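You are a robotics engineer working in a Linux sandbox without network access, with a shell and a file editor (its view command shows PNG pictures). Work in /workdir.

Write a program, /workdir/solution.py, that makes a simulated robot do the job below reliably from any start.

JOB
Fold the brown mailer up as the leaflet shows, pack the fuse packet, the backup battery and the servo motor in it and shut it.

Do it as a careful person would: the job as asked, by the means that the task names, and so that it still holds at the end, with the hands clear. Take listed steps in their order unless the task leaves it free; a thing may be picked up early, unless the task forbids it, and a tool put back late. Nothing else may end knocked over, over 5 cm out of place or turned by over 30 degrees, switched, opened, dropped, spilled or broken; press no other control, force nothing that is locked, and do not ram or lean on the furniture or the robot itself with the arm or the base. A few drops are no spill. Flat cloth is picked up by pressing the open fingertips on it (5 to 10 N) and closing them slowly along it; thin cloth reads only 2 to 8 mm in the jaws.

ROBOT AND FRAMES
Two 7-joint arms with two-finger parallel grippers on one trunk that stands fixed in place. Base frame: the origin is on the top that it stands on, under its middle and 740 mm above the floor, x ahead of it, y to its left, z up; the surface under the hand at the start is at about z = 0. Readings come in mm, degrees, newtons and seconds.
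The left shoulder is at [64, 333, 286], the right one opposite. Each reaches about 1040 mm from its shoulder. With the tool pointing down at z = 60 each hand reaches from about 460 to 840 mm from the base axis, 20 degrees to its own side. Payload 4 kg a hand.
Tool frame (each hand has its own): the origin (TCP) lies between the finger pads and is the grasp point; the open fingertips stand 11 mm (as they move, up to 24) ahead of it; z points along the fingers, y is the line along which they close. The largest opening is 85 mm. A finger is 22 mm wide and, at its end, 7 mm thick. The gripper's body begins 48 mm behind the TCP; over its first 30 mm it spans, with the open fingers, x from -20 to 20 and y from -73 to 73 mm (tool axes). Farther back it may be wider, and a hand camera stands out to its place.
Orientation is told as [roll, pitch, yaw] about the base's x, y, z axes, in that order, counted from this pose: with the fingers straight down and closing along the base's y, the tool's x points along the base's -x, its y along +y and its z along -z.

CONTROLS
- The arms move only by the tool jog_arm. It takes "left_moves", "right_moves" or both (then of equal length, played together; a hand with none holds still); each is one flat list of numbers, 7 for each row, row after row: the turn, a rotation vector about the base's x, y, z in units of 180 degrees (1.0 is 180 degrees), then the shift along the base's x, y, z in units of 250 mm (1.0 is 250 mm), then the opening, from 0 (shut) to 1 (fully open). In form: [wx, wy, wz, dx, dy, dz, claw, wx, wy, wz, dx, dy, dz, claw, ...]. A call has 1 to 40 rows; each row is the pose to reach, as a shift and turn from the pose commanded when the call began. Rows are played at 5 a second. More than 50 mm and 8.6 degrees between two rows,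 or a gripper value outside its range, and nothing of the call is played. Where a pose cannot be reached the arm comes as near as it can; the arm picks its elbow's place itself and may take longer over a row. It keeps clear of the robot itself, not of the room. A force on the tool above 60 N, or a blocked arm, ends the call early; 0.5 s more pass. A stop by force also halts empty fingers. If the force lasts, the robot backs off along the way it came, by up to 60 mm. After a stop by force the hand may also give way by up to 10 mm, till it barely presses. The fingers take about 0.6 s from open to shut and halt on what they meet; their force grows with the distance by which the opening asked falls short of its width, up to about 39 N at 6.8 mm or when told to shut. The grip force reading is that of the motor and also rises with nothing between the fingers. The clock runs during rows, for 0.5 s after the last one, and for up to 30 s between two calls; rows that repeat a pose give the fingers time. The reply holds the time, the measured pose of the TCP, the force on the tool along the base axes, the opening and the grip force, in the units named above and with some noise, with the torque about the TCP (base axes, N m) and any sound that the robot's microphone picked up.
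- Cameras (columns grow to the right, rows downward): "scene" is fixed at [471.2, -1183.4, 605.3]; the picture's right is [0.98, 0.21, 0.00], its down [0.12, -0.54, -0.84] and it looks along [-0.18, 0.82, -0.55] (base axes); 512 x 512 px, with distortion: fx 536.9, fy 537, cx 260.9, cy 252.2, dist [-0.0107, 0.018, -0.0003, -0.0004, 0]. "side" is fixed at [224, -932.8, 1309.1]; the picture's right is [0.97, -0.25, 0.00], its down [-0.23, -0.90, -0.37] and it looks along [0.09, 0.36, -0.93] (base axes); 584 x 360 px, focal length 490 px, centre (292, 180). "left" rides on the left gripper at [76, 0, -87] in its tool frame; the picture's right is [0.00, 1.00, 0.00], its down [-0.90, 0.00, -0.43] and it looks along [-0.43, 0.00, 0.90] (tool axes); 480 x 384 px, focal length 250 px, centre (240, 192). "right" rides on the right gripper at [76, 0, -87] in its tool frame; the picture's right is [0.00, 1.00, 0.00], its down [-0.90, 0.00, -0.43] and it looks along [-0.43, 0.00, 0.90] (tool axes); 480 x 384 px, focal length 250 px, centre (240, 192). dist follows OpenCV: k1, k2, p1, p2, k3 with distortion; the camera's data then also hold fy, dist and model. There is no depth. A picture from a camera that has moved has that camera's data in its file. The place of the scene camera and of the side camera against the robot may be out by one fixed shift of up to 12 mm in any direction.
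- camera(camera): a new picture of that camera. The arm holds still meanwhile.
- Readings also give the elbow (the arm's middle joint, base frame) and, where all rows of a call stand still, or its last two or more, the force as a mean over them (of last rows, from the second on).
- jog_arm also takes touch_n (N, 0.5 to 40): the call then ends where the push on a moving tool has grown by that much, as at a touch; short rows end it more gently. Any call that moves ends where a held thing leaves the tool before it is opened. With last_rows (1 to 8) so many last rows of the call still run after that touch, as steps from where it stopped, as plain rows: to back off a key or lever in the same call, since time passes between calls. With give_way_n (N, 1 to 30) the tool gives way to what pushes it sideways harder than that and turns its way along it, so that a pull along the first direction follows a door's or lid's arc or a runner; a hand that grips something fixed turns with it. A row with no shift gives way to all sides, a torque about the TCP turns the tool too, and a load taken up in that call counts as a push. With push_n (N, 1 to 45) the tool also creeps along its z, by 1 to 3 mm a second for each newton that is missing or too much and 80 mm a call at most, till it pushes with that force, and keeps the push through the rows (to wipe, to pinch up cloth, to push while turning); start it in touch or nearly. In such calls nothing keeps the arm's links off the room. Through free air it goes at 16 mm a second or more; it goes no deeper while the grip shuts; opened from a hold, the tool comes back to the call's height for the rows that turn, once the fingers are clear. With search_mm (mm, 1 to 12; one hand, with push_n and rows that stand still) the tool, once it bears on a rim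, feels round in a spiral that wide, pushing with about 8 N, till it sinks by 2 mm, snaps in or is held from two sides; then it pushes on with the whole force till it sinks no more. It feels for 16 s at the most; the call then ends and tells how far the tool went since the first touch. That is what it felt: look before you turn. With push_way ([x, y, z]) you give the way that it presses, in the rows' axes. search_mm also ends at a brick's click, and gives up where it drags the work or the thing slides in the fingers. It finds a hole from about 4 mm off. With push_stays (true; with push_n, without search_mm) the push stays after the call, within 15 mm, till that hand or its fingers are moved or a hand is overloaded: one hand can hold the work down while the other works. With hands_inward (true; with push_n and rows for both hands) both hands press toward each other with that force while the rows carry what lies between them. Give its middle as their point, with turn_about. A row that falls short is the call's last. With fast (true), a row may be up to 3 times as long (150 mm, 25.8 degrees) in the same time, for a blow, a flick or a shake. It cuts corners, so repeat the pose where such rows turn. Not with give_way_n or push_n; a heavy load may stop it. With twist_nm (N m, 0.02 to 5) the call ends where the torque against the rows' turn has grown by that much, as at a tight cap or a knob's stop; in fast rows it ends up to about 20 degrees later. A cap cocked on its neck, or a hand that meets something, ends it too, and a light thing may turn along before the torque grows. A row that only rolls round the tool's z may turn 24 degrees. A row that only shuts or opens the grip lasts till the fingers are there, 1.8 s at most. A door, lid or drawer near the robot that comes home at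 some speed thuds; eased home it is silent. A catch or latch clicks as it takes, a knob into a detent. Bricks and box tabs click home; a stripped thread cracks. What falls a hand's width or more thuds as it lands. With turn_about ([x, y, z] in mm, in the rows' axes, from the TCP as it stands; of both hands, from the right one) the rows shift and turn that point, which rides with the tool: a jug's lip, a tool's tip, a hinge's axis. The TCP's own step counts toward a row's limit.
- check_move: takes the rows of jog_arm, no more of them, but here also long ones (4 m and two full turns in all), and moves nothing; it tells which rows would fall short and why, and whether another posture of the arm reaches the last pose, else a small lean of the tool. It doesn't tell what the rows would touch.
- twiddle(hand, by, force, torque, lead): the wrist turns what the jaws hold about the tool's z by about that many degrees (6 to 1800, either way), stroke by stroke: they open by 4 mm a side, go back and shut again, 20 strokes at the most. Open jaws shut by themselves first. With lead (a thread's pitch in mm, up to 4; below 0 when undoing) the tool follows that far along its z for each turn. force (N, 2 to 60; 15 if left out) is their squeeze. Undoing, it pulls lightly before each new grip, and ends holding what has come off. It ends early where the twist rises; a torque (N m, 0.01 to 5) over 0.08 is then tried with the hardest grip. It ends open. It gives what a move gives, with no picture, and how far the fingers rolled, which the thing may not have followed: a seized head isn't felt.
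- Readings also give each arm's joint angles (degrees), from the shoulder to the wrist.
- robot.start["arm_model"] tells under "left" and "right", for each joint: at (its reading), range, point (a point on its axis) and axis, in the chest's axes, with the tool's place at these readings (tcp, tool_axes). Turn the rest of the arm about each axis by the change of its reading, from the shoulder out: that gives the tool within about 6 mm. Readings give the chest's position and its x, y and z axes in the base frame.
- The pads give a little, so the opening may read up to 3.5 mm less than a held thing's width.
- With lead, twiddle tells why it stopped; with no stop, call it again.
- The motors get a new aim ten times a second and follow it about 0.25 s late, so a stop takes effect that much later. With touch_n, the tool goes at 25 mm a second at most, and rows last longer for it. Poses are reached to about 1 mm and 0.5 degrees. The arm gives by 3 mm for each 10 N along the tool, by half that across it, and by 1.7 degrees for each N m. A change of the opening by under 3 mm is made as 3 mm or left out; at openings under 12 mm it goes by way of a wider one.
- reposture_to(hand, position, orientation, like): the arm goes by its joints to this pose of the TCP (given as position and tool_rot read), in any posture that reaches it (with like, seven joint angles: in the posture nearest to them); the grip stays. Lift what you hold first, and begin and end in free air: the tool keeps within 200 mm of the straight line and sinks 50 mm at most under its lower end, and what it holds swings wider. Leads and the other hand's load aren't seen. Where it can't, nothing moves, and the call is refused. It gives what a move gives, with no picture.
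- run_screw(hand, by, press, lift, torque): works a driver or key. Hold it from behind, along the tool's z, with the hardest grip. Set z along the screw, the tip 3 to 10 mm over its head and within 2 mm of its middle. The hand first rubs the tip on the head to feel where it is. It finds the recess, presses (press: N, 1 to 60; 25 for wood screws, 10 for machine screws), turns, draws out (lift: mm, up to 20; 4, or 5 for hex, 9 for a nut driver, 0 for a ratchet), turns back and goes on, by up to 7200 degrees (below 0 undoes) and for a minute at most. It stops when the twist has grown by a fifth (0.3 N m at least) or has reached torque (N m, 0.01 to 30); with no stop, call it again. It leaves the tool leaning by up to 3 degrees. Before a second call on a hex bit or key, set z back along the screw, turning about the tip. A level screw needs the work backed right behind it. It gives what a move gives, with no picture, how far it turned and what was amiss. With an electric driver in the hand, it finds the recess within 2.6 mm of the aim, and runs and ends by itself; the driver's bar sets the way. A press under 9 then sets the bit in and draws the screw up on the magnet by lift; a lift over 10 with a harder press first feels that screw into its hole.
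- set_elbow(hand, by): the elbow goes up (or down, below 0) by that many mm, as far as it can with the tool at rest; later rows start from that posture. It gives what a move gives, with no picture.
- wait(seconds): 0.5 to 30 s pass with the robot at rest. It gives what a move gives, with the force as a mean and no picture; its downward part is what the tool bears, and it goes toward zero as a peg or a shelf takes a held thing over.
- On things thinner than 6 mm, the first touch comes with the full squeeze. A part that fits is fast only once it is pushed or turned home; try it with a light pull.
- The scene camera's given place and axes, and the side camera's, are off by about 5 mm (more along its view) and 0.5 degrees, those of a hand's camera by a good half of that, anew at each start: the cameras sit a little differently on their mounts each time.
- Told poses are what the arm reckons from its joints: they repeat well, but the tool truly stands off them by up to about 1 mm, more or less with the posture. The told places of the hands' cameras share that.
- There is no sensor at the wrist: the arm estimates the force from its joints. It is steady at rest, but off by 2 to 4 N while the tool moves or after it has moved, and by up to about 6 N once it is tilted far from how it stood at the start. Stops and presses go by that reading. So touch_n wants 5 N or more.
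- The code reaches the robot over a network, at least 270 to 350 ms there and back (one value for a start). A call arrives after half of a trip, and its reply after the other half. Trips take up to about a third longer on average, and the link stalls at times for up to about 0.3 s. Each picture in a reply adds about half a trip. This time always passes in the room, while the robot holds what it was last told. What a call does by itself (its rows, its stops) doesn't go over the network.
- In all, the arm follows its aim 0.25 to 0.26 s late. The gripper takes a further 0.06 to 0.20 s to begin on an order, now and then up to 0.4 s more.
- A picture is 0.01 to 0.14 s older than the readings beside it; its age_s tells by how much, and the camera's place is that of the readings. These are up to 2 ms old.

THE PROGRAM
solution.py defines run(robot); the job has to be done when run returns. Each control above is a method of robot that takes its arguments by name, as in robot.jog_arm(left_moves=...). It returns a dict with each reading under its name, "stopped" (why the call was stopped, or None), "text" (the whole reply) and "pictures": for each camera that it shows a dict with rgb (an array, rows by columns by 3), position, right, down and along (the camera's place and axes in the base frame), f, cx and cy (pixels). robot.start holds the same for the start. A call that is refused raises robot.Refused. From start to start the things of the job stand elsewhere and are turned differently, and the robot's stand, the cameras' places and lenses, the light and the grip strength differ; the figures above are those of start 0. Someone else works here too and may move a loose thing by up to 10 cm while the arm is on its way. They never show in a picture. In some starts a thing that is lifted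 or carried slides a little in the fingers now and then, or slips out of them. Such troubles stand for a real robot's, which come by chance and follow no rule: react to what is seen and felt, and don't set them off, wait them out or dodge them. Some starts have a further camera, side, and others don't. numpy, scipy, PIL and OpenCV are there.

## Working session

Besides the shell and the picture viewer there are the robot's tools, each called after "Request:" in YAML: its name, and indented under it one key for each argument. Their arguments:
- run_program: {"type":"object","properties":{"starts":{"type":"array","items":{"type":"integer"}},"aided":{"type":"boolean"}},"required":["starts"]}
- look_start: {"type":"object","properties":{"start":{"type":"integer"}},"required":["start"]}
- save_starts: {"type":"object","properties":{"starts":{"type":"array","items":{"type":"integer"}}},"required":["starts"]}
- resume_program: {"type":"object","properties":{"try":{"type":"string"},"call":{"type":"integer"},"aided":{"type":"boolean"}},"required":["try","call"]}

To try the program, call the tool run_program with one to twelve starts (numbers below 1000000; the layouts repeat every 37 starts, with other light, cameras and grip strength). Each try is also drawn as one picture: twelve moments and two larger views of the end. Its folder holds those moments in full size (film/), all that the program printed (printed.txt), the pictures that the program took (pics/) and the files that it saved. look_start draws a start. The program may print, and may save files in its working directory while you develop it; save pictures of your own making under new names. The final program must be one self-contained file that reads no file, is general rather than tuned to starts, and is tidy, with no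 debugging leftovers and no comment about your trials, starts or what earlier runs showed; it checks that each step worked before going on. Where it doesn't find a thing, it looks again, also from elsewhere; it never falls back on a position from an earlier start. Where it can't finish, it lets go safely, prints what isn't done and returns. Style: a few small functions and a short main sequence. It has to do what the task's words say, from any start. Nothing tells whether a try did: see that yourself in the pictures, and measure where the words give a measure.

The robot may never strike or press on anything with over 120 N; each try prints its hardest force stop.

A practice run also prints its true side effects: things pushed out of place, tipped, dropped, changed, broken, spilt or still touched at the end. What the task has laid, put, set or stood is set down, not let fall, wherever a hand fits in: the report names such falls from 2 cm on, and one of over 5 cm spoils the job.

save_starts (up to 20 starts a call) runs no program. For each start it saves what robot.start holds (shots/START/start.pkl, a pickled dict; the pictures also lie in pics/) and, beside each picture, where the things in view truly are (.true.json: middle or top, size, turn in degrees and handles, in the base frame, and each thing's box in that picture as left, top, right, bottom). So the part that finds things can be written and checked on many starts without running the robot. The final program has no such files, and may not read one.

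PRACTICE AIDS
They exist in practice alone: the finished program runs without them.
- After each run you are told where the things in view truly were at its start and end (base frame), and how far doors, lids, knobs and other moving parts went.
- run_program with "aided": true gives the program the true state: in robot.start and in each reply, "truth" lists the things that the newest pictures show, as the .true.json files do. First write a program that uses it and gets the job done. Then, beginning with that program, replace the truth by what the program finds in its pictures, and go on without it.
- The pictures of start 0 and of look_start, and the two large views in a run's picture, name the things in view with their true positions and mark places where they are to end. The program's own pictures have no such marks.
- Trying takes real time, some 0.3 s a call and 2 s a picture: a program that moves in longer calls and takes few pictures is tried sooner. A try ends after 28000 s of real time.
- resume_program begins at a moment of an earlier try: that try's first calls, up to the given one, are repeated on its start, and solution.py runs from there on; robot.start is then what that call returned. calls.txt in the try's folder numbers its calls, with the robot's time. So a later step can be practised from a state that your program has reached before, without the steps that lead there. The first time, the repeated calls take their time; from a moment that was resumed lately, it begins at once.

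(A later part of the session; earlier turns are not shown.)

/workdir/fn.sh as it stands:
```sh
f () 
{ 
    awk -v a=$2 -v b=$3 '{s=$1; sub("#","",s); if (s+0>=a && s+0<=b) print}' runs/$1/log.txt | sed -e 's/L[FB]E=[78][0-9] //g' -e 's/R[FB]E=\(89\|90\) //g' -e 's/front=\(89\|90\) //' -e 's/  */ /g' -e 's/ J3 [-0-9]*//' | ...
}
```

```bash
cd /workdir; . ./fn.sh; f 080_start69 40 68 150; f 080_start70 9 42 150 | grep -v TROUBLE; grep -E '^(1[2-7]|3[5-9]) ' runs/080_start70/joints.txt;  f 080_start70 172 212 190 | sed 's/R[IO]W=[0-9]* //g; s/RWT=[0-9]* //'
```

```text
#40 t84 inspect err[ 2.5 -1.6 -0.3] share=0.92 | 
#46 t103 edge err[ 3. -3.7 0.7] | | r [ 71 -133 -6] F[ -1 -16 0] gap 0.0 o[34 33 4]
#47 t108 lifted err[ 3.7 -4.5 0.7] | | r [ 70 -12 48] F[0 0 2] gap 0.0
#49 t122 over err[ 3.7 -4.5 -0.3] | 
#53 t133 inspect err[ 1. -1.5 -0.5] share=0.8 front=45.52 | 
#53 t133 AGAIN what=raising the front wall | 
#55 t135 inspect err[ 1.3 -1.8 -0.5] share=0.81 front=44.21 | 
#62 t156 edge err[ 4.8 -2.8 1.5] | | r [ 74 -121 1] F[ 3 -17 3] gap 0.0 o[35 35 4]
#63 t161 lifted err[ 4.8 -2.8 1.5] | front=65 | r [ 74 -86 58] F[ 2 -9 11] gap 0.0
#65 t174 over err[ 4.8 -2.8 1.5] | front=146 LFE=-26 RFE=-26
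#9 t19 survey err[ 0.9 -0.9 0.3] share=0.95 mount=[-0. -0.1 -0. -1.4 0.4 -4.2 0. ] | 
#9 t19 locate err[0.8 0.5 1. ] name=fuse packet score=0.72
#9 t19 locate err[-2.2 -2.6 0. ] name=backup battery score=0.68
#9 t19 locate err[-10.1 3.4 1. ] name=servo motor score=0.65
#11 t27 inspect err[ 1.3 -0.6 0.3] share=0.81 | 
 #17 jog_arm ['stopped in row 7 (left hand): the force on the tool passed its limit at 60 N (the readings are from after the stop); the commanded pose
#32 t74 AGAIN what=raising the front wall | 
#34 t78 inspect err[ 0.9 -0.5 -0.3] share=0.82 | 
#40 t97 edge err[4.1 4.7 1.7] | | r [ 73 -114 0] F[ 3 -17 0] gap 0.0 o[27 37 4]
#41 t101 lifted err[4.1 4.7 1.7] | front=60 | r [ 71 -82 56] F[ 1 -10 6] gap 0.0
12 [72, 8, -5, 100, 7, 64, -34] [82, 278, 703] [-40, 22, 23, 134, -18, 30, -82] [180, -438, 674]
13 [70, 66, 5, 57, -14, 23, -77] [194, -29, 459] [-47, 31, 15, 136, -26, 18, -74] [206, -493, 645]
14 [70, 66, 5, 57, -14, 22, -77] [196, -32, 453] [-47, 31, 15, 136, -26, 18, -74] [206, -493, 645]
15 [70, 66, 4, 60, -14, 17, -76] [194, -31, 456] [-47, 31, 15, 136, -26, 18, -74] [206, -493, 645]
16 [70, 66, 4, 60, -15, 17, -77] [194, -31, 456] [-48, 33, 13, 136, -27, 16, -74] [209, -504, 639]
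17 [71, 66, 5, 60, -15, 17, -77] [191, -32, 457] [-42, 33, 16, 135, -28, 17, -78] [228, -488, 638]
35 [74, 8, -2, 100, 6, 64, -34] [81, 276, 703] [-38, 22, 23, 134, -18, 29, -82] [183, -434, 674]
36 [70, 66, 4, 57, -14, 23, -76] [199, -28, 458] [-46, 31, 14, 137, -26, 16, -75] [207, -489, 647]
37 [70, 67, 4, 57, -14, 22, -76] [200, -30, 451] [-46, 31, 14, 137, -26, 16, -75] [207, -489, 647]
38 [70, 66, 4, 60, -15, 18, -76] [199, -30, 455] [-46, 31, 14, 137, -26, 16, -75] [207, -489, 647]
39 [70, 66, 4, 60, -15, 18, -76] [199, -30, 455] [-47, 32, 12, 137, -27, 14, -74] [210, -500, 640]
#174 t433 curl err[ 0.4 -0.1 0.2] | LIW=92 LOW=2 LWT=10 | l [-156 -18 56] F[-3 0 1] gap 27.9 o[ 66 -57 38]
#176 t436 pinch gap=3.1 | LIW=78 LOW=3 LWT=8 RWT=90
#177 t440 swing err[-0.4 0.5 0.2] tilt 1 | LIW=17 LOW=87 | l [-95 -18 101] F[-4 0 0] gap 3.1
#179 t444 rest err[ 0.4 -0.1 0.2] | LIW=43 LWT=2 | l [-147 -19 138] F[-2 0 -2] gap 23.9
#181 t452 up err[ 0.4 -0.1 0.2] | LBE=90 LFE=90 LIW=62 LOW=90 LWT=7 | l [-102 -18 53] F[-4 1 0] gap 46.4
#182 t457 down err[ 0.4 -0.1 0.2] | LBE=90 LFE=90 LIW=137 LOW=90 LWT=19 | l [-100 -18 23] F[0 1 6] gap 26.0
#183 t459 shut err[ 0.4 -0.1 0.2] | LBE=90 LFE=90 LIW=122 LOW=90 LWT=58 | l [-95 -18 16] F[0 1 9] gap 9.2
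#185 t463 astride err[ 0.3 1.3 -0.8] | LBE=90 LFE=90 LIW=123 LOW=90 LWT=56 | l [-95 33 28] F[ 3 0 -1] gap 9.7
#186 t468 latched err[-0.4 0.5 0.2] clicks=2 | LBE=90 LFE=90 LIW=109 LOW=90 LWT=70 | l [-95 31 20] F[11 12 43] gap 10.7 o[ 65 -57 39]
#190 t476 AGAIN what=locking the left wall | LIW=74 LOW=51 LWT=37 RWT=89
#192 t480 inspect err[-0.1 0.2 0.1] share=0.9 left wall=51.17 left inner wall=75.6 | LIW=74 LOW=51 LWT=37 RWT=89
#194 t486 pinch gap=2.7 | back=88 LIW=74 LWT=37 RWT=89
#196 t489 inspect err[7.5 3.1 0.6] share=0.79 left wall=54.71 left inner wall=69.63 | back=88 LIW=74 LWT=37 RWT=89
#198 t498 up err[-0.1 0.2 0.1] | LIW=73 LOW=86 LWT=37 | l [-103 -18 52] F[-5 1 0] gap 46.8
#199 t503 down err[-0.1 0.2 0.1] | LBE=90 LFE=90 LIW=109 LOW=89 LWT=51 | l [-100 -18 19] F[-1 0 0] gap 26.5
#200 t505 shut err[1.3 0.3 0.1] | LBE=90 LFE=90 LIW=120 LOW=90 LWT=60 | l [-94 -17 16] F[0 1 5] gap 9.2
#202 t509 astride err[-0.9 0.9 0.1] | LBE=90 LFE=90 LIW=121 LOW=90 LWT=58 | l [-96 34 27] F[ 2 1 -1] gap 9.2
 #203 jog_arm ['heard: click, click']
#203 t514 latched err[-0.1 0.2 0.1] clicks=4 | LBE=90 LFE=90 LIW=88 LOW=90 LWT=92 | l [-96 31 17] F[ 7 13 43] gap 10.1 o[ 65 -57 39]
#209 t526 inspect err[ 0.8 0.5 -0.2] share=0.88 | LFE=90 LOW=90 LWT=94 RWT=89
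#209 t526 stands margin=3822.54 | LFE=90 LOW=90 LWT=94 RWT=89
#211 t528 inspect err[ 0.7 0.4 -0.3] share=0.87 | back=89 LFE=90 LIW=86 LWT=94 RWT=89
#211 t528 packed err[ 268. -117. -68.] name=fuse packet score=0.01
```

```bash
cd /workdir && ls && wc -l core.py sight.py steps.py dev.py && cat build.sh && cat core.py
```

```text
allfake.out
allfake.py
build.sh
cal.py
cal2.py
cal3.py
cal4.py
cal5.py
core.py
dev.py
e1.py
e2.py
e3.py
e4.py
ed.py
fake.py
fing.py
fn.sh
geo.py
lay.py
lg.sh
lib.py
mont.py
old
ov.py
pics
res.py
runs
seq.py
seq1.py
seq2.py
seq3.py
shots
sight.py
sm.sh
solution.py
start0
steps.py
t1.py
t2.py
t3.py
t4.py
t5.py
t6.py
t7.py
tab.py
tf2.init
tf2.py
tryfake.py
v
vis.py
vt.py
vt2.py
x1.py
x2.py
x3.py
  228 core.py
  227 sight.py
  767 steps.py
   45 dev.py
 1267 total
#!/bin/bash
# build.sh dev|final [extra.py]
if [ "$1" = final ]; then cat core.py sight.py steps.py | grep -v '# dev$' > solution.py; else cat core.py sight.py steps.py dev.py $2 > solution.py; fi
python3 -c "import ast;ast.parse(open('solution.py').read())"
"""Folds the mailer up, packs the three spares in it and shuts it."""
import re
from contextlib import contextmanager, suppress

import cv2
import numpy as np
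from scipy.spatial.transform import Rotation

BASES = {'left': np.array([60., 330.]), 'right': np.array([60., -330.])}
TOOL_DOWN = np.diag([-1., 1., -1.])
FRONT, BACK, RIGHTWARD = -90, 90, 0     # where a hand's camera stands out, in the mailer's frame


class Unfinished(Exception):
    """A step could not be done."""


def spin(degrees):
    c, s = np.cos(np.radians(degrees)), np.sin(np.radians(degrees))
    return np.array([[c, -s], [s, c]])


def polar(radius, degrees):
    return radius * spin(degrees)[:, 0]


def unit(vector):
    return np.divide(vector, np.linalg.norm(vector))


def wrap(degrees, span=360):
    return (degrees + span / 2) % span - span / 2


class Frame:
    """A place and a turn on the table. The mailer's u runs along it, its v toward the lid."""

    def __init__(self, x, y, yaw):
        self.xy, self.yaw = np.array([x, y], float), float(yaw)

    def world(self, points):
        points = np.array(points, float)
        points[..., :2] = points[..., :2] @ spin(self.yaw).T + self.xy
        return points

    def local(self, points):
        points = np.array(points, float)
        points[..., :2] = (points[..., :2] - self.xy) @ spin(self.yaw)
        return points

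    def way(self, u, v):
        return spin(self.yaw) @ [u, v]

    def pose(self, at, lean=(0, 0), camera=FRONT, claw=0., spot=(0, 0)):
        """A hand's pose: fingertips, lean of the wrist, heading of the camera, opening, and
        the spot at the fingertips, along the tool's x and y, that is meant."""
        return np.r_[self.world(at), self.way(*lean), self.yaw + camera, claw, spot]


def shifted(pose, way=(0, 0), up=0):
    return pose + np.r_[way, up, np.zeros(6)]


def raised(pose, by):
    return shifted(pose, up=by)


def at_least(pose, z):
    return raised(pose, max(0, z - pose[2]))


def with_claw(pose, claw):
    return np.r_[pose[:6], claw, pose[7:]]


def finger_reach(claw):
    return 24 - 13 * claw ** 2.2


def tool_of(pose):
    """The TCP's position and axes for a pose."""
    lean = Rotation.from_rotvec(np.radians([-pose[4], pose[3], 0]))
    axes = (lean * Rotation.from_euler('z', pose[5] - 180, degrees=True)).as_matrix() @ TOOL_DOWN
    return pose[:3] - axes @ [*pose[7:], finger_reach(pose[6])], axes


def pose_of(tips, axes, fingers):
    up = -axes[:, 2]
    lean = up[:2] / max(np.hypot(*up[:2]), 1e-9) * np.degrees(np.arccos(min(up[2], 1.)))
    upright = Rotation.from_rotvec(np.radians([lean[1], -lean[0], 0])).apply(axes[:, 0])
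    return np.r_[tips, lean, np.degrees(np.arctan2(upright[1], upright[0])), fingers]


def swung(pose, hinge, way, degrees):
    """The pose turned about a level hinge."""
    turn = Rotation.from_rotvec(np.radians(degrees) * np.r_[way, 0])
    return pose_of(hinge + turn.apply(pose[:3] - hinge), turn.as_matrix() @ tool_of(pose)[1], pose[6:])


class Arms:
    """Moves both hands through poses and keeps the newest readings."""

    def __init__(self, robot):
        self.robot, self.reply = robot, robot.start
        self.aim = {hand: self.measured(hand, [min(1., self.gap(hand) / 85), 0, 0]) for hand in BASES}
        self.mounts = {hand: np.zeros(7) for hand in BASES}
        self.clicks = 0

    def read(self, reply):
        self.reply = reply
        self.clicks += reply['text'].count('click')

    def gap(self, hand):
        return self.reply[hand + '_finger_gap']

    def measured(self, hand, fingers=None):
        claw, *spot = fingers or self.aim[hand][6:]
        turn = Rotation.from_euler('xyz', self.reply[hand + '_tool_rot'], degrees=True)
        axes = turn.as_matrix() @ TOOL_DOWN
        tips = self.reply[hand + '_position'] + axes @ [*spot, finger_reach(claw)]
        return self.unwound(hand, pose_of(tips, axes, [claw, *spot]))

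    @staticmethod
    def unwound(hand, pose):
        """The same pose, counted so that the wrist never turns through its stop on the way there."""
        way = pose[:2] + 5 * pose[3:5] - BASES[hand]
        away = np.degrees(np.arctan2(way[1], way[0]))
        return np.r_[pose[:5], away + wrap(pose[5] - away), pose[6:]]

    def rows(self, paths, step, turn):
        rows = {hand: [self.aim[hand]] for hand in paths}
        for i in range(max(map(len, paths.values()))):
            legs = {hand: (rows[hand][-1], self.unwound(hand, path[min(i, len(path) - 1)]))
                    for hand, path in paths.items()}
            count = 1
            for a, b in legs.values():
                swing = np.hypot(np.linalg.norm(b[3:5] - a[3:5]), b[5] - a[5]) * 1.1
                shift = np.linalg.norm(b[:3] - a[:3]) + np.linalg.norm(b[7:] - a[7:]) + .3 * swing
                count = max(count, int(np.ceil(shift / step)), int(np.ceil(swing / turn)))
            for hand, (a, b) in legs.items():
                rows[hand] += list(np.linspace(a, b, count + 1)[1:])
        return {hand: poses[1:] for hand, poses in rows.items()}

    def play(self, rows, **options):
        moves = {}
        for hand, poses in rows.items():
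            place, axes = tool_of(self.aim[hand])
            moves[hand + '_moves'] = flat = []
            for pose in poses:
                p, a = tool_of(pose)
                row = np.r_[Rotation.from_matrix(a @ axes.T).as_rotvec() / np.pi, (p - place) / 250]
                flat += [float(x) for x in row] + [float(np.clip(pose[6], 0, 1))]
            self.aim[hand] = pose
        self.read(self.robot.jog_arm(**moves, **options))
        stopped = self.reply['stopped'] or ('out of reach' if 'out of reach' in self.reply['text'] else None)
        for hand in rows:
            if stopped or 'push_n' in options:
                self.aim[hand] = self.measured(hand)
        return stopped

    def move(self, paths, step=40., turn=8., rest=0, loaded=False, **options):
        """Plays the hands' paths together. Tells whether a touch, or a load that slipped out, ended the move.
        Card that comes off the fingers doesn't end it."""
        rows = {hand: poses + poses[-1:] * rest for hand, poses in self.rows(paths, step, turn).items()}
        while all(rows.values()):
            stopped = self.play({hand: poses[:40] for hand, poses in rows.items()}, **options)
            emptied = 'left the tool' in self.reply['text']
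            if not stopped:
                rows = {hand: poses[40:] for hand, poses in rows.items()}
            elif emptied and not loaded:
                row = int(re.search(r'stopped in row (\d+)', self.reply['text'])[1])
                rows = self.rows({hand: poses[row - 1:] for hand, poses in rows.items()}, step, turn)
            elif emptied or 'touch_n' in options:
                return True
            else:
                raise Unfinished(f'a hand was held up ({stopped})')
        return False

    def go(self, hand, *path, **options):
        return self.move({hand: path}, **options)

    def travel(self, paths, **options):
        """A move that ends in free air; what the arms then read is taken as their place."""
        self.move(paths, **options)
        for hand in paths:
            self.aim[hand] = self.measured(hand)

    def fly(self, hand, *path, **options):
        self.travel({hand: path}, **options)

    def touch(self, hand):
        """Goes down until the fingertips bear on something, and tells whether they do."""
        return self.go(hand, raised(self.aim[hand], -26), touch_n=6, step=3.5)

    def level(self, hand):
        """Sets the fingertips on the bench, or level with it beyond its edge, and tells their height."""
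        if not self.touch(hand):
            self.fly(hand, at_least(self.aim[hand], 0))
        return self.aim[hand][2]

    def pin(self, hand, force=27, brace=(0, 0)):
        """Presses down on what is under the fingertips until this hand moves again.
        The arm's give is allowed for, so that the fingers drag only as hard as brace asks."""
        if not self.touch(hand):
            raise Unfinished('the fingers met nothing to bear on')
        along = tool_of(self.aim[hand])[1][:, 2]
        give = 1.2 * np.eye(3) - .6 * np.outer(along, along)
        aside = (give @ [*brace, -force])[:2]
        self.go(hand, shifted(self.aim[hand], aside, -force / 2), step=8, rest=5,
                push_n=force, push_stays=True, push_way=[0, 0, -1])
        self.aim[hand] = shifted(self.aim[hand], aside, -force)

    def unpin(self, hand, *path):
        self.fly(hand, raised(self.measured(hand), 4), *path, step=25)

    def repose(self, hand, joints):
        """Brings the arm into the posture nearest to joints, with the hand where it is."""
        self.read(self.robot.reposture_to(hand=hand, position=self.reply[hand + '_position'],
                                          orientation=self.reply[hand + '_tool_rot'], like=joints))
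        self.aim[hand] = self.measured(hand)

    def wait(self, seconds):
        self.read(self.robot.wait(seconds=seconds))

    def view(self, hand, *path):
        """What the hand's camera sees at the end of path."""
        self.fly(hand, *path)
        return View(self.robot.camera(camera=hand)['pictures'][hand], self.mounts[hand])
```

```bash
cd /workdir && cat sight.py
```

```text
# ---------------------------------------------------------------- the mailer's shape

SIDES = {-1: 'left', 1: 'right'}


def cut_out():
    """Each panel of the flat mailer: the panel it hangs on, the way it points from its crease,
    and its outline, which begins on that crease."""
    def whole(*half):
        return [*half, *[(-u, v) for u, v in half[::-1]]]

    panels = {'base': (None, (0, 1), whole((98, -57.5), (98, 57.5))),
              'front': ('base', (0, -1), whole((95, -57.5), (95, -119.5))),
              'back': ('base', (0, 1), whole((95, 57.5), (95, 120.5))),
              'lid': ('back', (0, 1), whole((87, 120.5), (87, 232))),
              'tuck': ('lid', (0, 1), whole((83, 232), (83, 268), (78, 281), (65, 287)))}
    ear = np.array([(95, 60), (148, 60), (148, 100), (123, 115), (95, 117)])
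    for side, name in SIDES.items():
        for part, parent, outline in (
                ('front ear', 'front', ear * [1, -1]), ('back ear', 'back', ear),
                ('wing', 'lid', [(87, 122), (107, 131), (122, 144), (134, 160), (141, 173), (141, 204), (87, 223)]),
                ('wall', 'base', [(98, -57.5), (161.3, -57.5), (161.3, 57.5), (98, 57.5)]),
                ('rim', name + ' wall', [(161.3, -57.5), (168, -55), (168, 55), (161.3, 57.5)]),
                ('inner wall', name + ' rim', [(168, -55), (229, -52), (229, 52), (168, 55)])):
            panels[f'{name} {part}'] = (parent, (side, 0), np.multiply(outline, [side, 1]))
    return {name: (parent, np.cross([*way, 0], [0, 0, 1]), np.c_[outline, np.full(len(outline), 1.5)])
            for name, (parent, way, outline) in panels.items()}


PANELS = cut_out()


def shape(box, folds):
    """The panels' corners in the base frame, with the creases folded by so many degrees."""
    placed, corners = {None: (np.eye(3), np.zeros(3))}, []
    for name, (parent, axis, outline) in PANELS.items():
        turn, shift = placed[parent]
        fold = cv2.Rodrigues(np.radians(folds.get(name, 0.)) * axis)[0]
        turn, shift = placed[name] = turn @ fold, shift + turn @ (outline[0] - fold @ outline[0])
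        corners.append(box.world(outline @ turn.T + shift))
    return corners


def edge_weights():
    """Matrices that give points along the panels' edges, and the edges' ways, from all corners."""
    count = sum(len(outline) for *_, outline in PANELS.values())
    points, ways, first = [], [], 0
    for *_, outline in PANELS.values():
        for i in range(len(outline)):
            j = (i + 1) % len(outline)
            a, b = np.eye(count)[[first + i, first + j]]
            for t in np.linspace(0, 1, int(np.linalg.norm(outline[j] - outline[i]) // 5) + 2)[1:-1]:
                points.append(a + t * (b - a))
                ways.append(b - a)
        first += len(outline)
    return np.array(points), np.array(ways)


EDGE_POINTS, EDGE_WAYS = edge_weights()


# ---------------------------------------------------------------- seeing

OWN_FINGERS = np.array([(0, 372), (150, 278), (195, 270), (210, 212), (270, 212), (285, 270), (330, 278),
                        (480, 372), (480, 384), (0, 384)])


def ramp(x, low, high):
    return np.clip((x - low) / (high - low), 0, 1)


def sample(image, pixels):
    x, y = np.moveaxis(np.float32(pixels), -1, 0)
    return cv2.remap(np.float32(image), x, y, cv2.INTER_LINEAR)


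class View:
    """A hand camera's picture, taken with shut fingers, and what in it has the colour of card."""

    def __init__(self, picture, mount):
        self.picture, self.mount = picture, mount
        rgb = cv2.GaussianBlur(np.float32(picture['rgb']), (0, 0), .6) + 2
        self.clear = cv2.fillPoly(np.ones(rgb.shape[:2], np.float32), [OWN_FINGERS], 0)
        pixels = rgb[self.clear > 0]
        self.rgb = rgb / np.median(pixels[pixels[:, 2] > np.percentile(pixels[:, 2], 70)], axis=0)
        r, g, b = np.moveaxis(np.log(self.rgb), -1, 0)
        self.card = ramp(r - b, .07, .33) * ramp(g - b, 0, .08) * ramp(r - g, -.03, .04) * ramp(r - 2 * g + b, .25, .1)
        self.votes = (2 * self.card - 1) * self.clear * ramp(self.rgb.max(axis=2), .2, .3)

    def pixels(self, points, mount=None):
        """Where points show. The mount's error is a turn (degrees) and a shift in the camera's axes;
        its last number tells by how many pixels card looks larger than it is."""
        mount, picture = self.mount if mount is None else mount, self.picture
        seen = (points - picture['position']) @ np.c_[picture['right'], picture['down'], picture['along']]
        seen = seen @ cv2.Rodrigues(np.radians(mount[:3]))[0] + mount[3:6]
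        return seen[..., :2] / np.maximum(seen[..., 2:], 20) * picture['f'] + [picture['cx'] - .5, picture['cy'] - .5]

    def plan(self, image, xy, half, z=0, step=1.):
        """The image as seen from straight above, round xy; rows run along y and columns along x."""
        x, y = np.meshgrid(*[middle + np.arange(-half, half + step / 2, step) for middle in xy])
        return sample(image, self.pixels(np.dstack([x, y, np.full_like(x, z)])))

    def covered(self, corners):
        mask = np.zeros(self.card.shape, np.uint8)
        for panel in corners:
            cv2.fillPoly(mask, [np.int32(self.pixels(panel) * 16)], 1, shift=4)
        return mask

    def outline(self, corners, reach):
        """For the edge points on the mailer's outline: their numbers, outward normals, the card's edge
        nearest to them along those, and how plain that edge is."""
        points, ways = (weights @ np.vstack(corners) for weights in (EDGE_POINTS, EDGE_WAYS))
        at = self.pixels(points)
        normals = (self.pixels(points + .01 * ways) - at) @ spin(90)
        normals /= np.linalg.norm(normals, axis=1)[:, None] + 1e-9
        inside = sample(self.covered(corners), at[:, None] + [[-2.5], [2.5]] * normals[:, None]) @ [1, -1]
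        normals *= np.sign(inside)[:, None]
        offsets = np.arange(-reach - 2, reach + 2.1, .5)
        rays = at[:, None] + offsets[:, None] * normals[:, None]
        card = sample(self.card, rays)
        drops = card[:, :-8] - card[:, 8:]
        best = np.argmax(drops - .01 * abs(offsets[4:-4]), axis=1)
        near = np.take_along_axis(card, best[:, None] + np.arange(9), axis=1)
        plain = near[:, 0] - near[:, -1]
        edge = offsets[best] + np.clip((near - near[:, -1:]).sum(axis=1) / np.maximum(plain, .1) - .5, 0, 8) / 2
        keep = np.flatnonzero((abs(inside) > .9) & (sample(abs(self.votes) + 4 * self.card * (1 - self.card)
                                                           * self.clear, rays)[:, len(offsets) // 2 + 4:].min(axis=1) > .3))
        return keep, normals[keep], (at + edge[:, None] * normals)[keep], plain[keep]


def search(view, box, folds, turns):
    """The place near box, turned by one of turns, where the mailer's silhouette covers most card."""
    eye, best = view.picture['position'], (-np.inf, box)
    aside = np.mgrid[-520:521:4, -520:521:4].T + box.xy - eye[:2]
    votes = view.plan(view.votes, box.xy, 520, step=4) * np.float32(1 + (aside ** 2).sum(axis=2) / eye[2] ** 2) ** -1.5
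    for turn in turns:
        frame = Frame(*box.xy, box.yaw + turn)
        silhouette = np.zeros((171, 171), np.float32)
        for panel in shape(frame, folds):
            shadow = eye[:2] + (panel[:, :2] - eye[:2]) / np.maximum(1 - panel[:, 2:] / eye[2], .4)
            cv2.fillPoly(silhouette, [np.int32((shadow - box.xy + 340) * 4)], 1, shift=4)
        _, score, _, at = cv2.minMaxLoc(cv2.matchTemplate(votes, silhouette, cv2.TM_CCORR))
        best = max(best, (score, Frame(*(box.xy + np.multiply(at, 4) - 180), frame.yaw)), key=lambda x: x[0])
    return best[1]


def cover(view, box, folds):
    """How well the mailer's silhouette covers the card in a view, and nothing else."""
    return (view.votes * view.covered(shape(box, folds))).sum()


def looks_folded(view, box, crease, sprung):
    """Whether a crease looks more as it is expected to than as if it had sprung back to that fold."""
    return cover(view, box, box.folds) > cover(view, box, {**box.folds, crease: sprung})


def scan(view, box, folds, crease):
    """The fold of a crease, near what is expected or short of it, at which the silhouette covers most card."""
    expected = folds.get(crease, 0)
    return expected + max(range(-min(105, int(expected) + 21), 36, 3),
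                          key=lambda change: cover(view, box, {**folds, crease: expected + change}) - 3 * abs(change))


def fit(views, box, folds, creases=(), mount=False):
    """Lays the mailer's outline on the card's edges in the views. Gives its place, its folds with the named
    creases measured, and the share of the outline that matches. Creases that are neither flat nor held square
    may give meanwhile. With mount, the camera's seat is measured too."""
    def unpack(x, names):
        return Frame(*x[:3]), {**folds, **dict(zip(names, x[10:]))}

    def misfit(x):
        points = EDGE_POINTS @ np.vstack(shape(*unpack(x, loose)))
        return np.concatenate([((view.pixels(points[numbers], x[3:10]) - edges) * normals).sum(axis=1) + x[9]
                               for view, (numbers, normals, edges, _) in zip(views, found)])

    loose = [*creases, *[name for name in folds if name not in creases and folds[name] not in (0, 90)]]
    x = start = np.r_[box.xy, box.yaw, views[0].mount, [folds.get(name, 0.) for name in loose]]
    leeway = np.r_[30, 30, 10, np.array([.1, .1, .1, 1, 1, 1, .2]) * (1 if mount else 1e-3), np.full(len(loose), 10)]
    for reach in (10, 6, 4, 3):
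        found = [view.outline(shape(*unpack(x, loose)), reach) for view in views]
        plain = np.concatenate([edges[3] for edges in found]) > .45
        for _ in range(4):
            errors = misfit(x)
            slopes = np.column_stack([(misfit(x + .01 * e) - errors) * 100 for e in np.eye(len(x))])
            weighted = slopes.T * plain / (1 + (errors * 4 / reach) ** 2)
            x = x - np.linalg.solve(weighted @ slopes + np.diag(leeway ** -2.),
                                    weighted @ errors + (x - start) / leeway ** 2)
        if mount:
            views[0].mount[:] = x[3:10]
    return *unpack(x, creases), np.sum(plain & (abs(misfit(x)) < 1.5)) / max(len(plain), 100)


# What the top of each thing looks like round the spot where it is gripped, as patches: colour, weight,
# size and middle. The servo is gripped beside its shaft.
LOOKS = {'fuse packet': [('red', 2, (62, 13), (0, 11.5)), ('red', -1, (74, 25), (0, 11.5)),
                         ('dark', 1.6, (29, 9), (0, -12)), ('dark', -.8, (58, 9), (0, -12)),
                         ('card', -.5, (58, 20), (0, -7))],
         'backup battery': [('green', 1.5, (52, 33), (0, 0)), ('green', -2, (41, 19), (0, 0)),
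                            ('green', -.5, (64, 45), (0, 0))],
         'servo motor': [('blue', 2, (31, 23), (-9, -5)), ('blue', -1, (45, 37), (-9, -5)),
                         ('black', .6, (36, 9), (-9, 12.5)), ('black', -.6, (36, 9), (-9, -22.5))]}
CORNERS = np.array([(-.5, -.5), (.5, -.5), (.5, .5), (-.5, .5)])


def find_thing(view, name, xy, half=130, top=17):
    """How well a thing's top shows within half of xy, from 0 to 1, and where, with u along its length."""
    step = half / 130
    r, g, b = np.moveaxis(np.log(view.rgb), -1, 0)
    colours = {'red': ramp(r - 2 * g + b, .06, .22) * ramp(r - b, 0, .1), 'green': ramp(g - np.maximum(r, b), .05, .25),
               'blue': ramp(b - r, .25, .6) * ramp(b - g, .1, .25), 'dark': ramp(g, -.1, -.7),
               'black': ramp(b, -.6, -1), 'card': view.card}
    seen = view.clear * ramp(view.rgb.max(axis=2), .08, .14)
    plans = {colour: view.plan(colours[colour] * seen, xy, half, top, step) for colour, *_ in LOOKS[name]}
    size, best = int(42 / step), (0, None)
    for yaw in range(0, 360, 3):
        grid = Frame(0, 0, yaw).local(np.mgrid[-size:size + 1, -size:size + 1].T * step)
        patterns = dict.fromkeys(plans, 0)
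        for colour, weight, extent, middle in LOOKS[name]:
            inside = ramp(abs(grid - middle) - np.divide(extent, 2), step / 2, -step / 2).prod(axis=2)
            patterns[colour] = patterns[colour] + weight * np.float32(inside)
        match = sum(cv2.matchTemplate(plans[colour], patterns[colour], cv2.TM_CCORR) for colour in plans)
        _, score, _, at = cv2.minMaxLoc(match / sum(p[p > 0].sum() for p in patterns.values()))
        if score > best[0]:
            best = score, Frame(*(xy + (np.add(at, size)) * step - half), yaw)
    return best
```

```bash
cd /workdir && sed -n 1,400p steps.py
```

```text
# ---------------------------------------------------------------- finding the work

BENCH = Frame(0, 0, -45)                # u runs along the bench's front edge, v toward the leaflet
RESTS = {'left': BENCH.pose((170, 90, 280), (-10, 0), RIGHTWARD), 'right': BENCH.pose((620, -90, 300), camera=RIGHTWARD)}
LOOKOUTS = [BENCH.pose((620, -90, 330), (0, -15), BACK), BENCH.pose((600, -70, 170), camera=RIGHTWARD),
            BENCH.pose((560, -30, 330), (0, 15), FRONT)]
READY_JOINTS = {'left': [76, 8, 0, 100, 6, 64, -33], 'right': [-43, 5, 0, 95, -15, 80, 90]}
# Where the mailer is put so that both hands can reach what is to be folded next.
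FOR_BACK, FOR_SIDES, FOR_LID = Frame(272, -456, -70), Frame(385, -335, -55), Frame(412, -298, -50)
STRIP = 800                             # the bench's u of the strip that the folding leaves free


class Mailer(Frame):
    """Where the mailer lies, and how far its creases are folded."""

    def __init__(self, place):
        super().__init__(*place.xy, place.yaw)
        self.folds = {}

    def put(self, place):
        self.xy, self.yaw = place.xy, place.yaw

    def nudge(self, u, v):
        self.xy = self.world([u, v])

    def off(self, place):
        """About how far its ends are from where they would be at place."""
        return np.linalg.norm(place.xy - self.xy) + 2 * abs(wrap(place.yaw - self.yaw))


def get_ready(arms):
    arms.travel({'left': [RESTS['left']], 'right': [LOOKOUTS[0]]})
    for hand, joints in READY_JOINTS.items():
        arms.repose(hand, joints)


def survey(arms):
    """Finds the flat mailer, and measures by it how the right camera sits on its mount."""
    for attempt in range(3):
        arms.mounts['right'][:] = 0
        views = [arms.view('right', raised(pose, 25 * attempt)) for pose in LOOKOUTS]
        guess = search(views[-1], Frame(*BENCH.world([480, -70]), 0), {}, range(0, 360, 5))
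        place, _, share = fit(views, guess, {}, mount=True)
        note(arms, 'survey', place, share=share, mount=arms.mounts['right'])  # dev
        if share > .7:
            return Mailer(place), views
    raise Unfinished('the flat mailer was not found')


def measure(view, box, creases, held):
    """The best fit of the mailer to a view: where it is expected, near there or, unless it is held, anywhere."""
    best = None, None, 0
    for turns in (range(-6, 7, 3), None, range(-45, 46, 3))[:2 if held else 3]:
        place, folds = search(view, box, box.folds, turns) if turns else box, dict(box.folds)
        for crease in creases:
            folds[crease] = scan(view, place, folds, crease)
        best = max(best, fit([view], place, folds, creases), key=lambda found: found[2])
        if best[2] > .7:
            break
    return best


def inspect(arms, box, viewpoint, creases=(), hand='right', held=False):
    """Measures the named creases and, unless a hand holds it, the mailer's place, seen from viewpoint(box)."""
    for attempt in range(4):
        view = arms.view(hand, raised(viewpoint(box), 50 * (attempt % 2)))
        place, folds, share = measure(view, box, creases, held)
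        note(arms, 'inspect', place, view=view, guess=box, creases=creases, share=share, **{c: folds[c] for c in creases if folds})  # dev
        if share < .5:
            continue
        moved, box.folds = box.off(place), folds
        if not held:
            box.put(place)
        if held or moved < 30:
            return view
    raise Unfinished('the mailer does not look as it should')


def confirm(arms, box, hand, viewpoint, crease, fold):
    """Tells whether a flap, seen from viewpoint, has stayed at about that fold."""
    view = arms.view(hand, viewpoint)
    box.folds[crease] = fold
    note(arms, 'confirm', box, view=view, guess=box, creases=[crease], margin=cover(view, box, box.folds) - cover(view, box, {**box.folds, crease: 0}))  # dev
    if not looks_folded(view, box, crease, 0):
        box.folds[crease] = 0
    return box.folds[crease] > 0


def room_lean(box, u, v):
    """A lean along the mailer that keeps the right wrist off its own base."""
    base = box.local(BASES['right'])
    return np.interp(np.hypot(u - base[0], v - base[1]), [200, 290], [20, 0]) * np.sign(u - base[0])


def over_base(box):
    return box.pose((80, -10, 160), (room_lean(box, 80, -10), 0), RIGHTWARD)


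def beside_lid(box):
    return box.pose((140, -30, 160), camera=RIGHTWARD)


def beside_wall(box, side):
    return box.pose((side * 180, 10, 150), (side * 15, 0), FRONT + side * 65)


def over_wing(box, side):
    return box.pose((side * 100 - 50, 10, 205), camera=RIGHTWARD)


def across_lid(box):
    return box.pose((130, 15, 225), (35, 0), RIGHTWARD)


def before_box(box):
    return box.pose((0, -45, 140), (0, -12))


def into_box(box):
    return box.pose((0, -15, 130), (0, -12))


# ---------------------------------------------------------------- holding and moving the mailer

def pinch(arms, hand, grip):
    """Shuts the jaws on a standing wall."""
    arms.go(hand, grip)
    note(arms, 'pinch', gap=arms.gap(hand))  # dev
    if not 1.5 < arms.gap(hand) < 5:
        raise Unfinished('the jaws missed the wall')


def slide(arms, box, goal):
    """Moves the mailer over the bench by its front wall."""
    def grip(frame, z, claw):
        return frame.pose((65, -57.5, z), (room_lean(frame, 65, -57.5), 0), RIGHTWARD, claw)

    turn = wrap(goal.yaw - box.yaw)
    drawn = BENCH.world([BENCH.local(goal.xy)[0], BENCH.local(box.xy)[1]])      # first away from what lies beside it
    way = [Frame(*drawn + (goal.xy - drawn) * min(1, share * max(1, abs(turn) / 60)), box.yaw + turn * share)
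           for share in np.linspace(0, 1, int(abs(turn) // 6) + 2)]
    arms.fly('right', grip(box, 95, .6), grip(box, 38, .6))
    pinch(arms, 'right', grip(box, 38, 0))
    arms.go('right', *[grip(frame, 38, 0) for frame in way], step=25)
    arms.go('right', grip(goal, 38, .4))
    arms.fly('right', grip(goal, 100, .4))
    box.put(goal)


def bring(arms, box, goal, viewpoint, creases=()):
    """Makes sure that the mailer lies at goal, and measures how it lies there."""
    for _ in range(3):
        inspect(arms, box, viewpoint, creases)
        if box.off(goal) < 18:
            return
        slide(arms, box, goal)
    raise Unfinished('the mailer could not be moved')


@contextmanager
def front_held(arms, box, side, u):
    """The hand of that side holds the mailer by its front wall meanwhile."""
    hand = SIDES[side]

    def grip(z, claw):
        return box.pose((side * (u + (z - 38) * .4), -57.5, z), (side * 22, 0), RIGHTWARD, claw)

    arms.fly(hand, grip(130, .5), grip(38, .5))
    pinch(arms, hand, grip(38, 0))
    sprung, box.folds['front'] = box.folds['front'], 90
    yield
    box.folds['front'] = sprung
    arms.fly(hand, grip(38, .5), grip(38, .5), grip(130, .5), box.pose((side * 190, -40, 140), (side * 20, 0), RIGHTWARD))


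# ---------------------------------------------------------------- the three things

# Each thing's length and width, the opening that takes it, and its u in the box.
THINGS = {'fuse packet': (62, 36, 50, -52), 'backup battery': (52, 33, 47, 52), 'servo motor': (54, 35, 52, 0)}


def locate(arms, name, views=()):
    """Where a thing lies: by the views, else by new ones from the lookouts."""
    for pose in (None, *LOOKOUTS[::-1], raised(LOOKOUTS[1], 160)):
        if pose is not None:
            views = [arms.view('right', at_least(arms.aim['right'], 300), at_least(pose, 300), pose)]
        score, place = max((find_thing(view, name, BENCH.world([640, -30]), 300) for view in views),
                           key=lambda found: found[0], default=(0, None))
        note(arms, 'locate', place, name=name, score=score)  # dev
        if score > .5:
            return place
    raise Unfinished(f'the {name} was not found')


def thing_grip(place, z, gap):
    """The jaws across a thing's width, with the camera turned away from the leaflet."""
    heading = BENCH.yaw - 50 + wrap(place.yaw - BENCH.yaw + 50, 180)
    return Frame(*place.xy, heading + 90).pose((0, 0, z), (0, -12), FRONT, gap / 85)


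def sight(arms, name, place):
    """Brings the right hand over a thing, and follows it if it has been moved."""
    for _ in range(5):
        view = arms.view('right', thing_grip(place, 120, 0))
        score, seen = find_thing(view, name, place.xy)
        note(arms, 'sight', seen, view=view, name=name, score=score)  # dev
        if score > .45 and np.linalg.norm(seen.xy - place.xy) < 30:
            return seen
        place = seen if score > .45 else locate(arms, name)
    raise Unfinished(f'the {name} was not found')


def holds(arms, name):
    return abs(arms.gap('right') - THINGS[name][1]) < 7.5


def pick_up(arms, name, place):
    """Takes a thing in the right hand's jaws, and tells where it lay."""
    _, width, opening, _ = THINGS[name]
    for _ in range(4):
        place = sight(arms, name, place)
        arms.fly('right', thing_grip(place, 80, opening), thing_grip(place, 32, opening))
        if not arms.go('right', thing_grip(place, 6.5, opening), step=5, touch_n=8):
            arms.go('right', thing_grip(place, 6.5, width - 10), rest=2)
            note(arms, 'gripped', name=name, gap=arms.gap('right'))  # dev
            if holds(arms, name):
                return place
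            arms.go('right', thing_grip(place, 6.5, opening), rest=1)
        arms.fly('right', thing_grip(place, 60, opening))
    raise Unfinished(f'the {name} could not be picked up')


def set_down(arms, name, way, descent):
    """Carries the held thing along way and lowers it along descent until it bears. If it meets something
    too soon it is taken back to where it lay. Tells whether it was set down where it should."""
    def carry(poses, **options):
        if holds(arms, name):
            arms.go('right', *[with_claw(pose, (width - 10) / 85) for pose in poses], loaded=True, **options)

    width, origin = THINGS[name][1], arms.aim['right']
    carry(way)
    carry(descent, step=5, touch_n=6)
    note(arms, 'set', name=name, gap=arms.gap('right'), z=arms.aim['right'][2])  # dev
    arrived = holds(arms, name) and arms.aim['right'][2] < 30
    if not arrived:
        carry([at_least(arms.aim['right'], way[-1][2]), *way[::-1], raised(origin, 20)])
        carry([raised(origin, -6)], step=5, touch_n=6)
    free = with_claw(raised(arms.aim['right'], .5), (arms.gap('right') + 8) / 85)
    arms.go('right', free, rest=2)
    arms.fly('right', *[with_claw(pose, free[6]) for pose in descent[-2::-1] if arrived], at_least(free, 100), step=25)
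    return arrived


def in_the_way(name, place):
    corners = BENCH.local(place.world(CORNERS * THINGS[name][:2]))
    return corners[:, 0].min() < STRIP - 32


def free_spot(name, places):
    """The place on the free strip that is nearest to a thing and clear of the others."""
    spots = [BENCH.world([STRIP, v]) for v in range(-205, 151, 5)]
    others = [place.xy for other, place in places.items() if other != name]
    spots = [xy for xy in spots if np.linalg.norm(others - xy, axis=1).min() >= 85]
    return Frame(*min(spots, key=lambda xy: np.linalg.norm(xy - places[name].xy)), BENCH.yaw - 90)


def make_room(arms, views):
    """Sets the things that lie where the mailer needs room aside, and tells where all of them lie."""
    for _ in range(6):
        places = {name: locate(arms, name, views) for name in THINGS}
        strays = [name for name in THINGS if in_the_way(name, places[name])]
        if not strays:
            return places
        for name in strays:
            places[name] = place = pick_up(arms, name, places[name])
            places[name] = spot = free_spot(name, places)
            if not set_down(arms, name, [thing_grip(place, 32, 0), thing_grip(spot, 32, 0)], [thing_grip(spot, 0, 0)]):
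                break
        views = [arms.view('right', LOOKOUTS[2])]
    raise Unfinished('the things could not be set aside')


def pack(arms, box, name, places):
    u = THINGS[name][3]

    def inside(z, share):
        pose = box.pose((u * share, min(0, 10 - z / 4), z), (0, -12))
        return swung(pose, pose[:3], box.way(0, 1), -16 * u / 52)

    def packed():
        score, seen = find_thing(inspect(arms, box, into_box), name, box.xy, top=20)
        note(arms, 'packed', seen, name=name, score=score)  # dev
        return score > .4 and np.all(abs(box.local(seen.xy)) < [76, 44])

    if packed():
        return True
    places[name] = place = pick_up(arms, name, places[name])
    lift = 32 if box.local(place.xy)[0] > 200 else 90
    beside = [box.pose((170, -20, z), (0, -12)) for z in (lift, 90)]
    way = [thing_grip(place, lift, 0), *beside, inside(90, .6), inside(75, .7)]
    set_down(arms, name, way, [inside(60, .8), inside(24, 1), inside(3, 1)])
    return packed()


# ---------------------------------------------------------------- front and back wall

def drag_clear(arms, box):
    """Drags the flat mailer along until its front ear can rise without meeting the right arm's base."""
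    for _ in range(6):
        inspect(arms, box, over_base, ['front'] if box.folds else [])
        u, v = box.local(BASES['right'])
        beside = max(-119.5 - v, v + 10, 0)
        short = np.sqrt(max(70 ** 2 - beside ** 2, 0)) + 148 - abs(u)
        if beside > 70 or short < 6:
            return
        start, way = box.pose((60, 0, 12), (room_lean(box, 60, 0), 0), RIGHTWARD), -np.sign(u) * (short + 3)
        arms.fly('right', start)
        arms.touch('right')
        arms.go('right', arms.aim['right'], shifted(arms.aim['right'], box.way(1.5 * way, 0)),
                step=6, rest=2, push_n=12, push_way=[0, 0, -1])
        box.nudge(way, 0)
        note(arms, 'dragged', box, short=short)  # dev
        arms.fly('right', raised(arms.aim['right'], 40))
    raise Unfinished('the mailer could not be drawn clear of the arm')


def raise_front(arms, box):
    """The left hand holds the base down. The right one lifts the wall by friction on its edge,
    gets under it and folds it well past upright, for the card springs back."""
    drag_clear(arms, box)
    left, right, inward = unit(box.local(BASES['left'])), box.local(BASES['right']), box.way(0, 1)
    u = max((-70, -35, 35, 70), key=lambda u: 3 * min(np.hypot(u - right[0], 126 + right[1]), 290) - u * left[0])
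    hold = box.pose((u + 45 * left[0], 35, 16), 35 * left, np.degrees(np.arctan2(left[1], left[0])) - 90)

    def at(out, z, lean=0):
        return box.pose((u, -57.5 - out, z), (room_lean(box, u, -126), -lean), FRONT, spot=(-11, 0))

    def arc(fold):
        return at(*polar(48, fold) + [1.5, 2], np.interp(fold, [60, 90], [0, 15]))

    arms.fly('right', at(75, 200), at(75, 60))
    arms.travel({'right': [at(75, 60), at(75, 9)], 'left': [shifted(hold, 60 * unit(hold[3:5]), 200), hold]})
    arms.pin('left', brace=-7 * inward)
    table = arms.level('right')
    if box.folds.get('front', 0) < 45:
        push = dict(push_n=17, push_way=[*inward, 0])
        arms.go('right', at(58, table), step=3, rest=5, **push)
        note(arms, 'edge', box, hand='right')  # dev
        if box.local(arms.aim['right'][:2])[1] > -105:
            raise Unfinished('the fingers missed the edge')
        lift = [polar(62, fold) for fold in range(3, 61, 3)]
        arms.go('right', *[shifted(arms.aim['right'], inward * (62 - out), z) for out, z in lift], **push)
        note(arms, 'lifted', box, hand='right')  # dev
    else:
        arms.go('right', at(45, 30), at(25, 45), step=12)
    arms.go('right', *map(arc, (*range(80, 141, 10), 143)), step=12)
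    arms.wait(10)
    note(arms, 'over', box)  # dev
    arms.fly('right', arc(115), arc(90), at(25, 55, 15), at(25, 95, 5), step=20)
    arms.unpin('left', raised(hold, 70), FOR_BACK.pose((-280, 60, 150), (-30, 0), RIGHTWARD))
    box.folds.update({'front': 84, 'left front ear': -6, 'right front ear': -6})
    inspect(arms, box, over_base, ['front'])
    return box.folds['front'] > 68


def raise_back(arms, box):
    """The left hand holds the left wall down. The right one lifts the far edge of the tuck, swings
    back wall and lid up as one, and then folds the back wall's crease well past upright."""
    def pad(out, z, lean):
        return box.pose((-40, 57.5 + out, z), (0, lean), RIGHTWARD, .6, (0, -25.5))

    def tip(out, z, lean):
        return box.pose((-20, 57.5 + out, z), (0, lean), RIGHTWARD, 0, (0, 6))

    def edge(fold):
        radius, lean = np.interp(fold, [0, 10, 25], [225, 224, 219]), np.interp(fold, [22, 40], [8, 20])
        return pad(*polar(radius, fold) + [0, table], lean)

    def under(fold):
        lean, (out, z) = np.interp(fold, [60, 110], [25, 0]), polar(np.interp(fold, [15, 60], [224, 232]), fold)
        return pad(*[out, z] - polar(min(26, (z - table - 3) / np.cos(np.radians(lean))), 90 - lean), lean)

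    def arc(fold):
        return tip(*polar(46, fold) + [1.5, 2], np.interp(fold, [110, 160], [30, 5]))

    standing = box.folds.get('back', 0) > 30
    bring(arms, box, FOR_BACK, beside_lid if standing else over_base, ['front'])
    hold, near = box.pose((-140, -15, 20), (-35, 0), RIGHTWARD), box.pose((-250, 0, 70), (-35, 0), RIGHTWARD)
    arms.fly('left', near, raised(hold, 20), hold)
    arms.pin('left', brace=box.way(0, 3))
    if standing:
        arms.fly('right', raised(beside_lid(box), 120), tip(100, 280, 0))
    else:
        arms.fly('right', pad(200, 120, 8), pad(240, 30, 8), pad(240, 9, 8))
        table = arms.level('right')
        arms.go('right', pad(227, table, 8), step=3, rest=5, push_n=8, push_way=[*box.way(0, -1), 0])
        note(arms, 'edge', box, hand='right')  # dev
        box.nudge(0, np.clip(box.local(arms.aim['right'][:2])[1] - 287, -4, 4))
```

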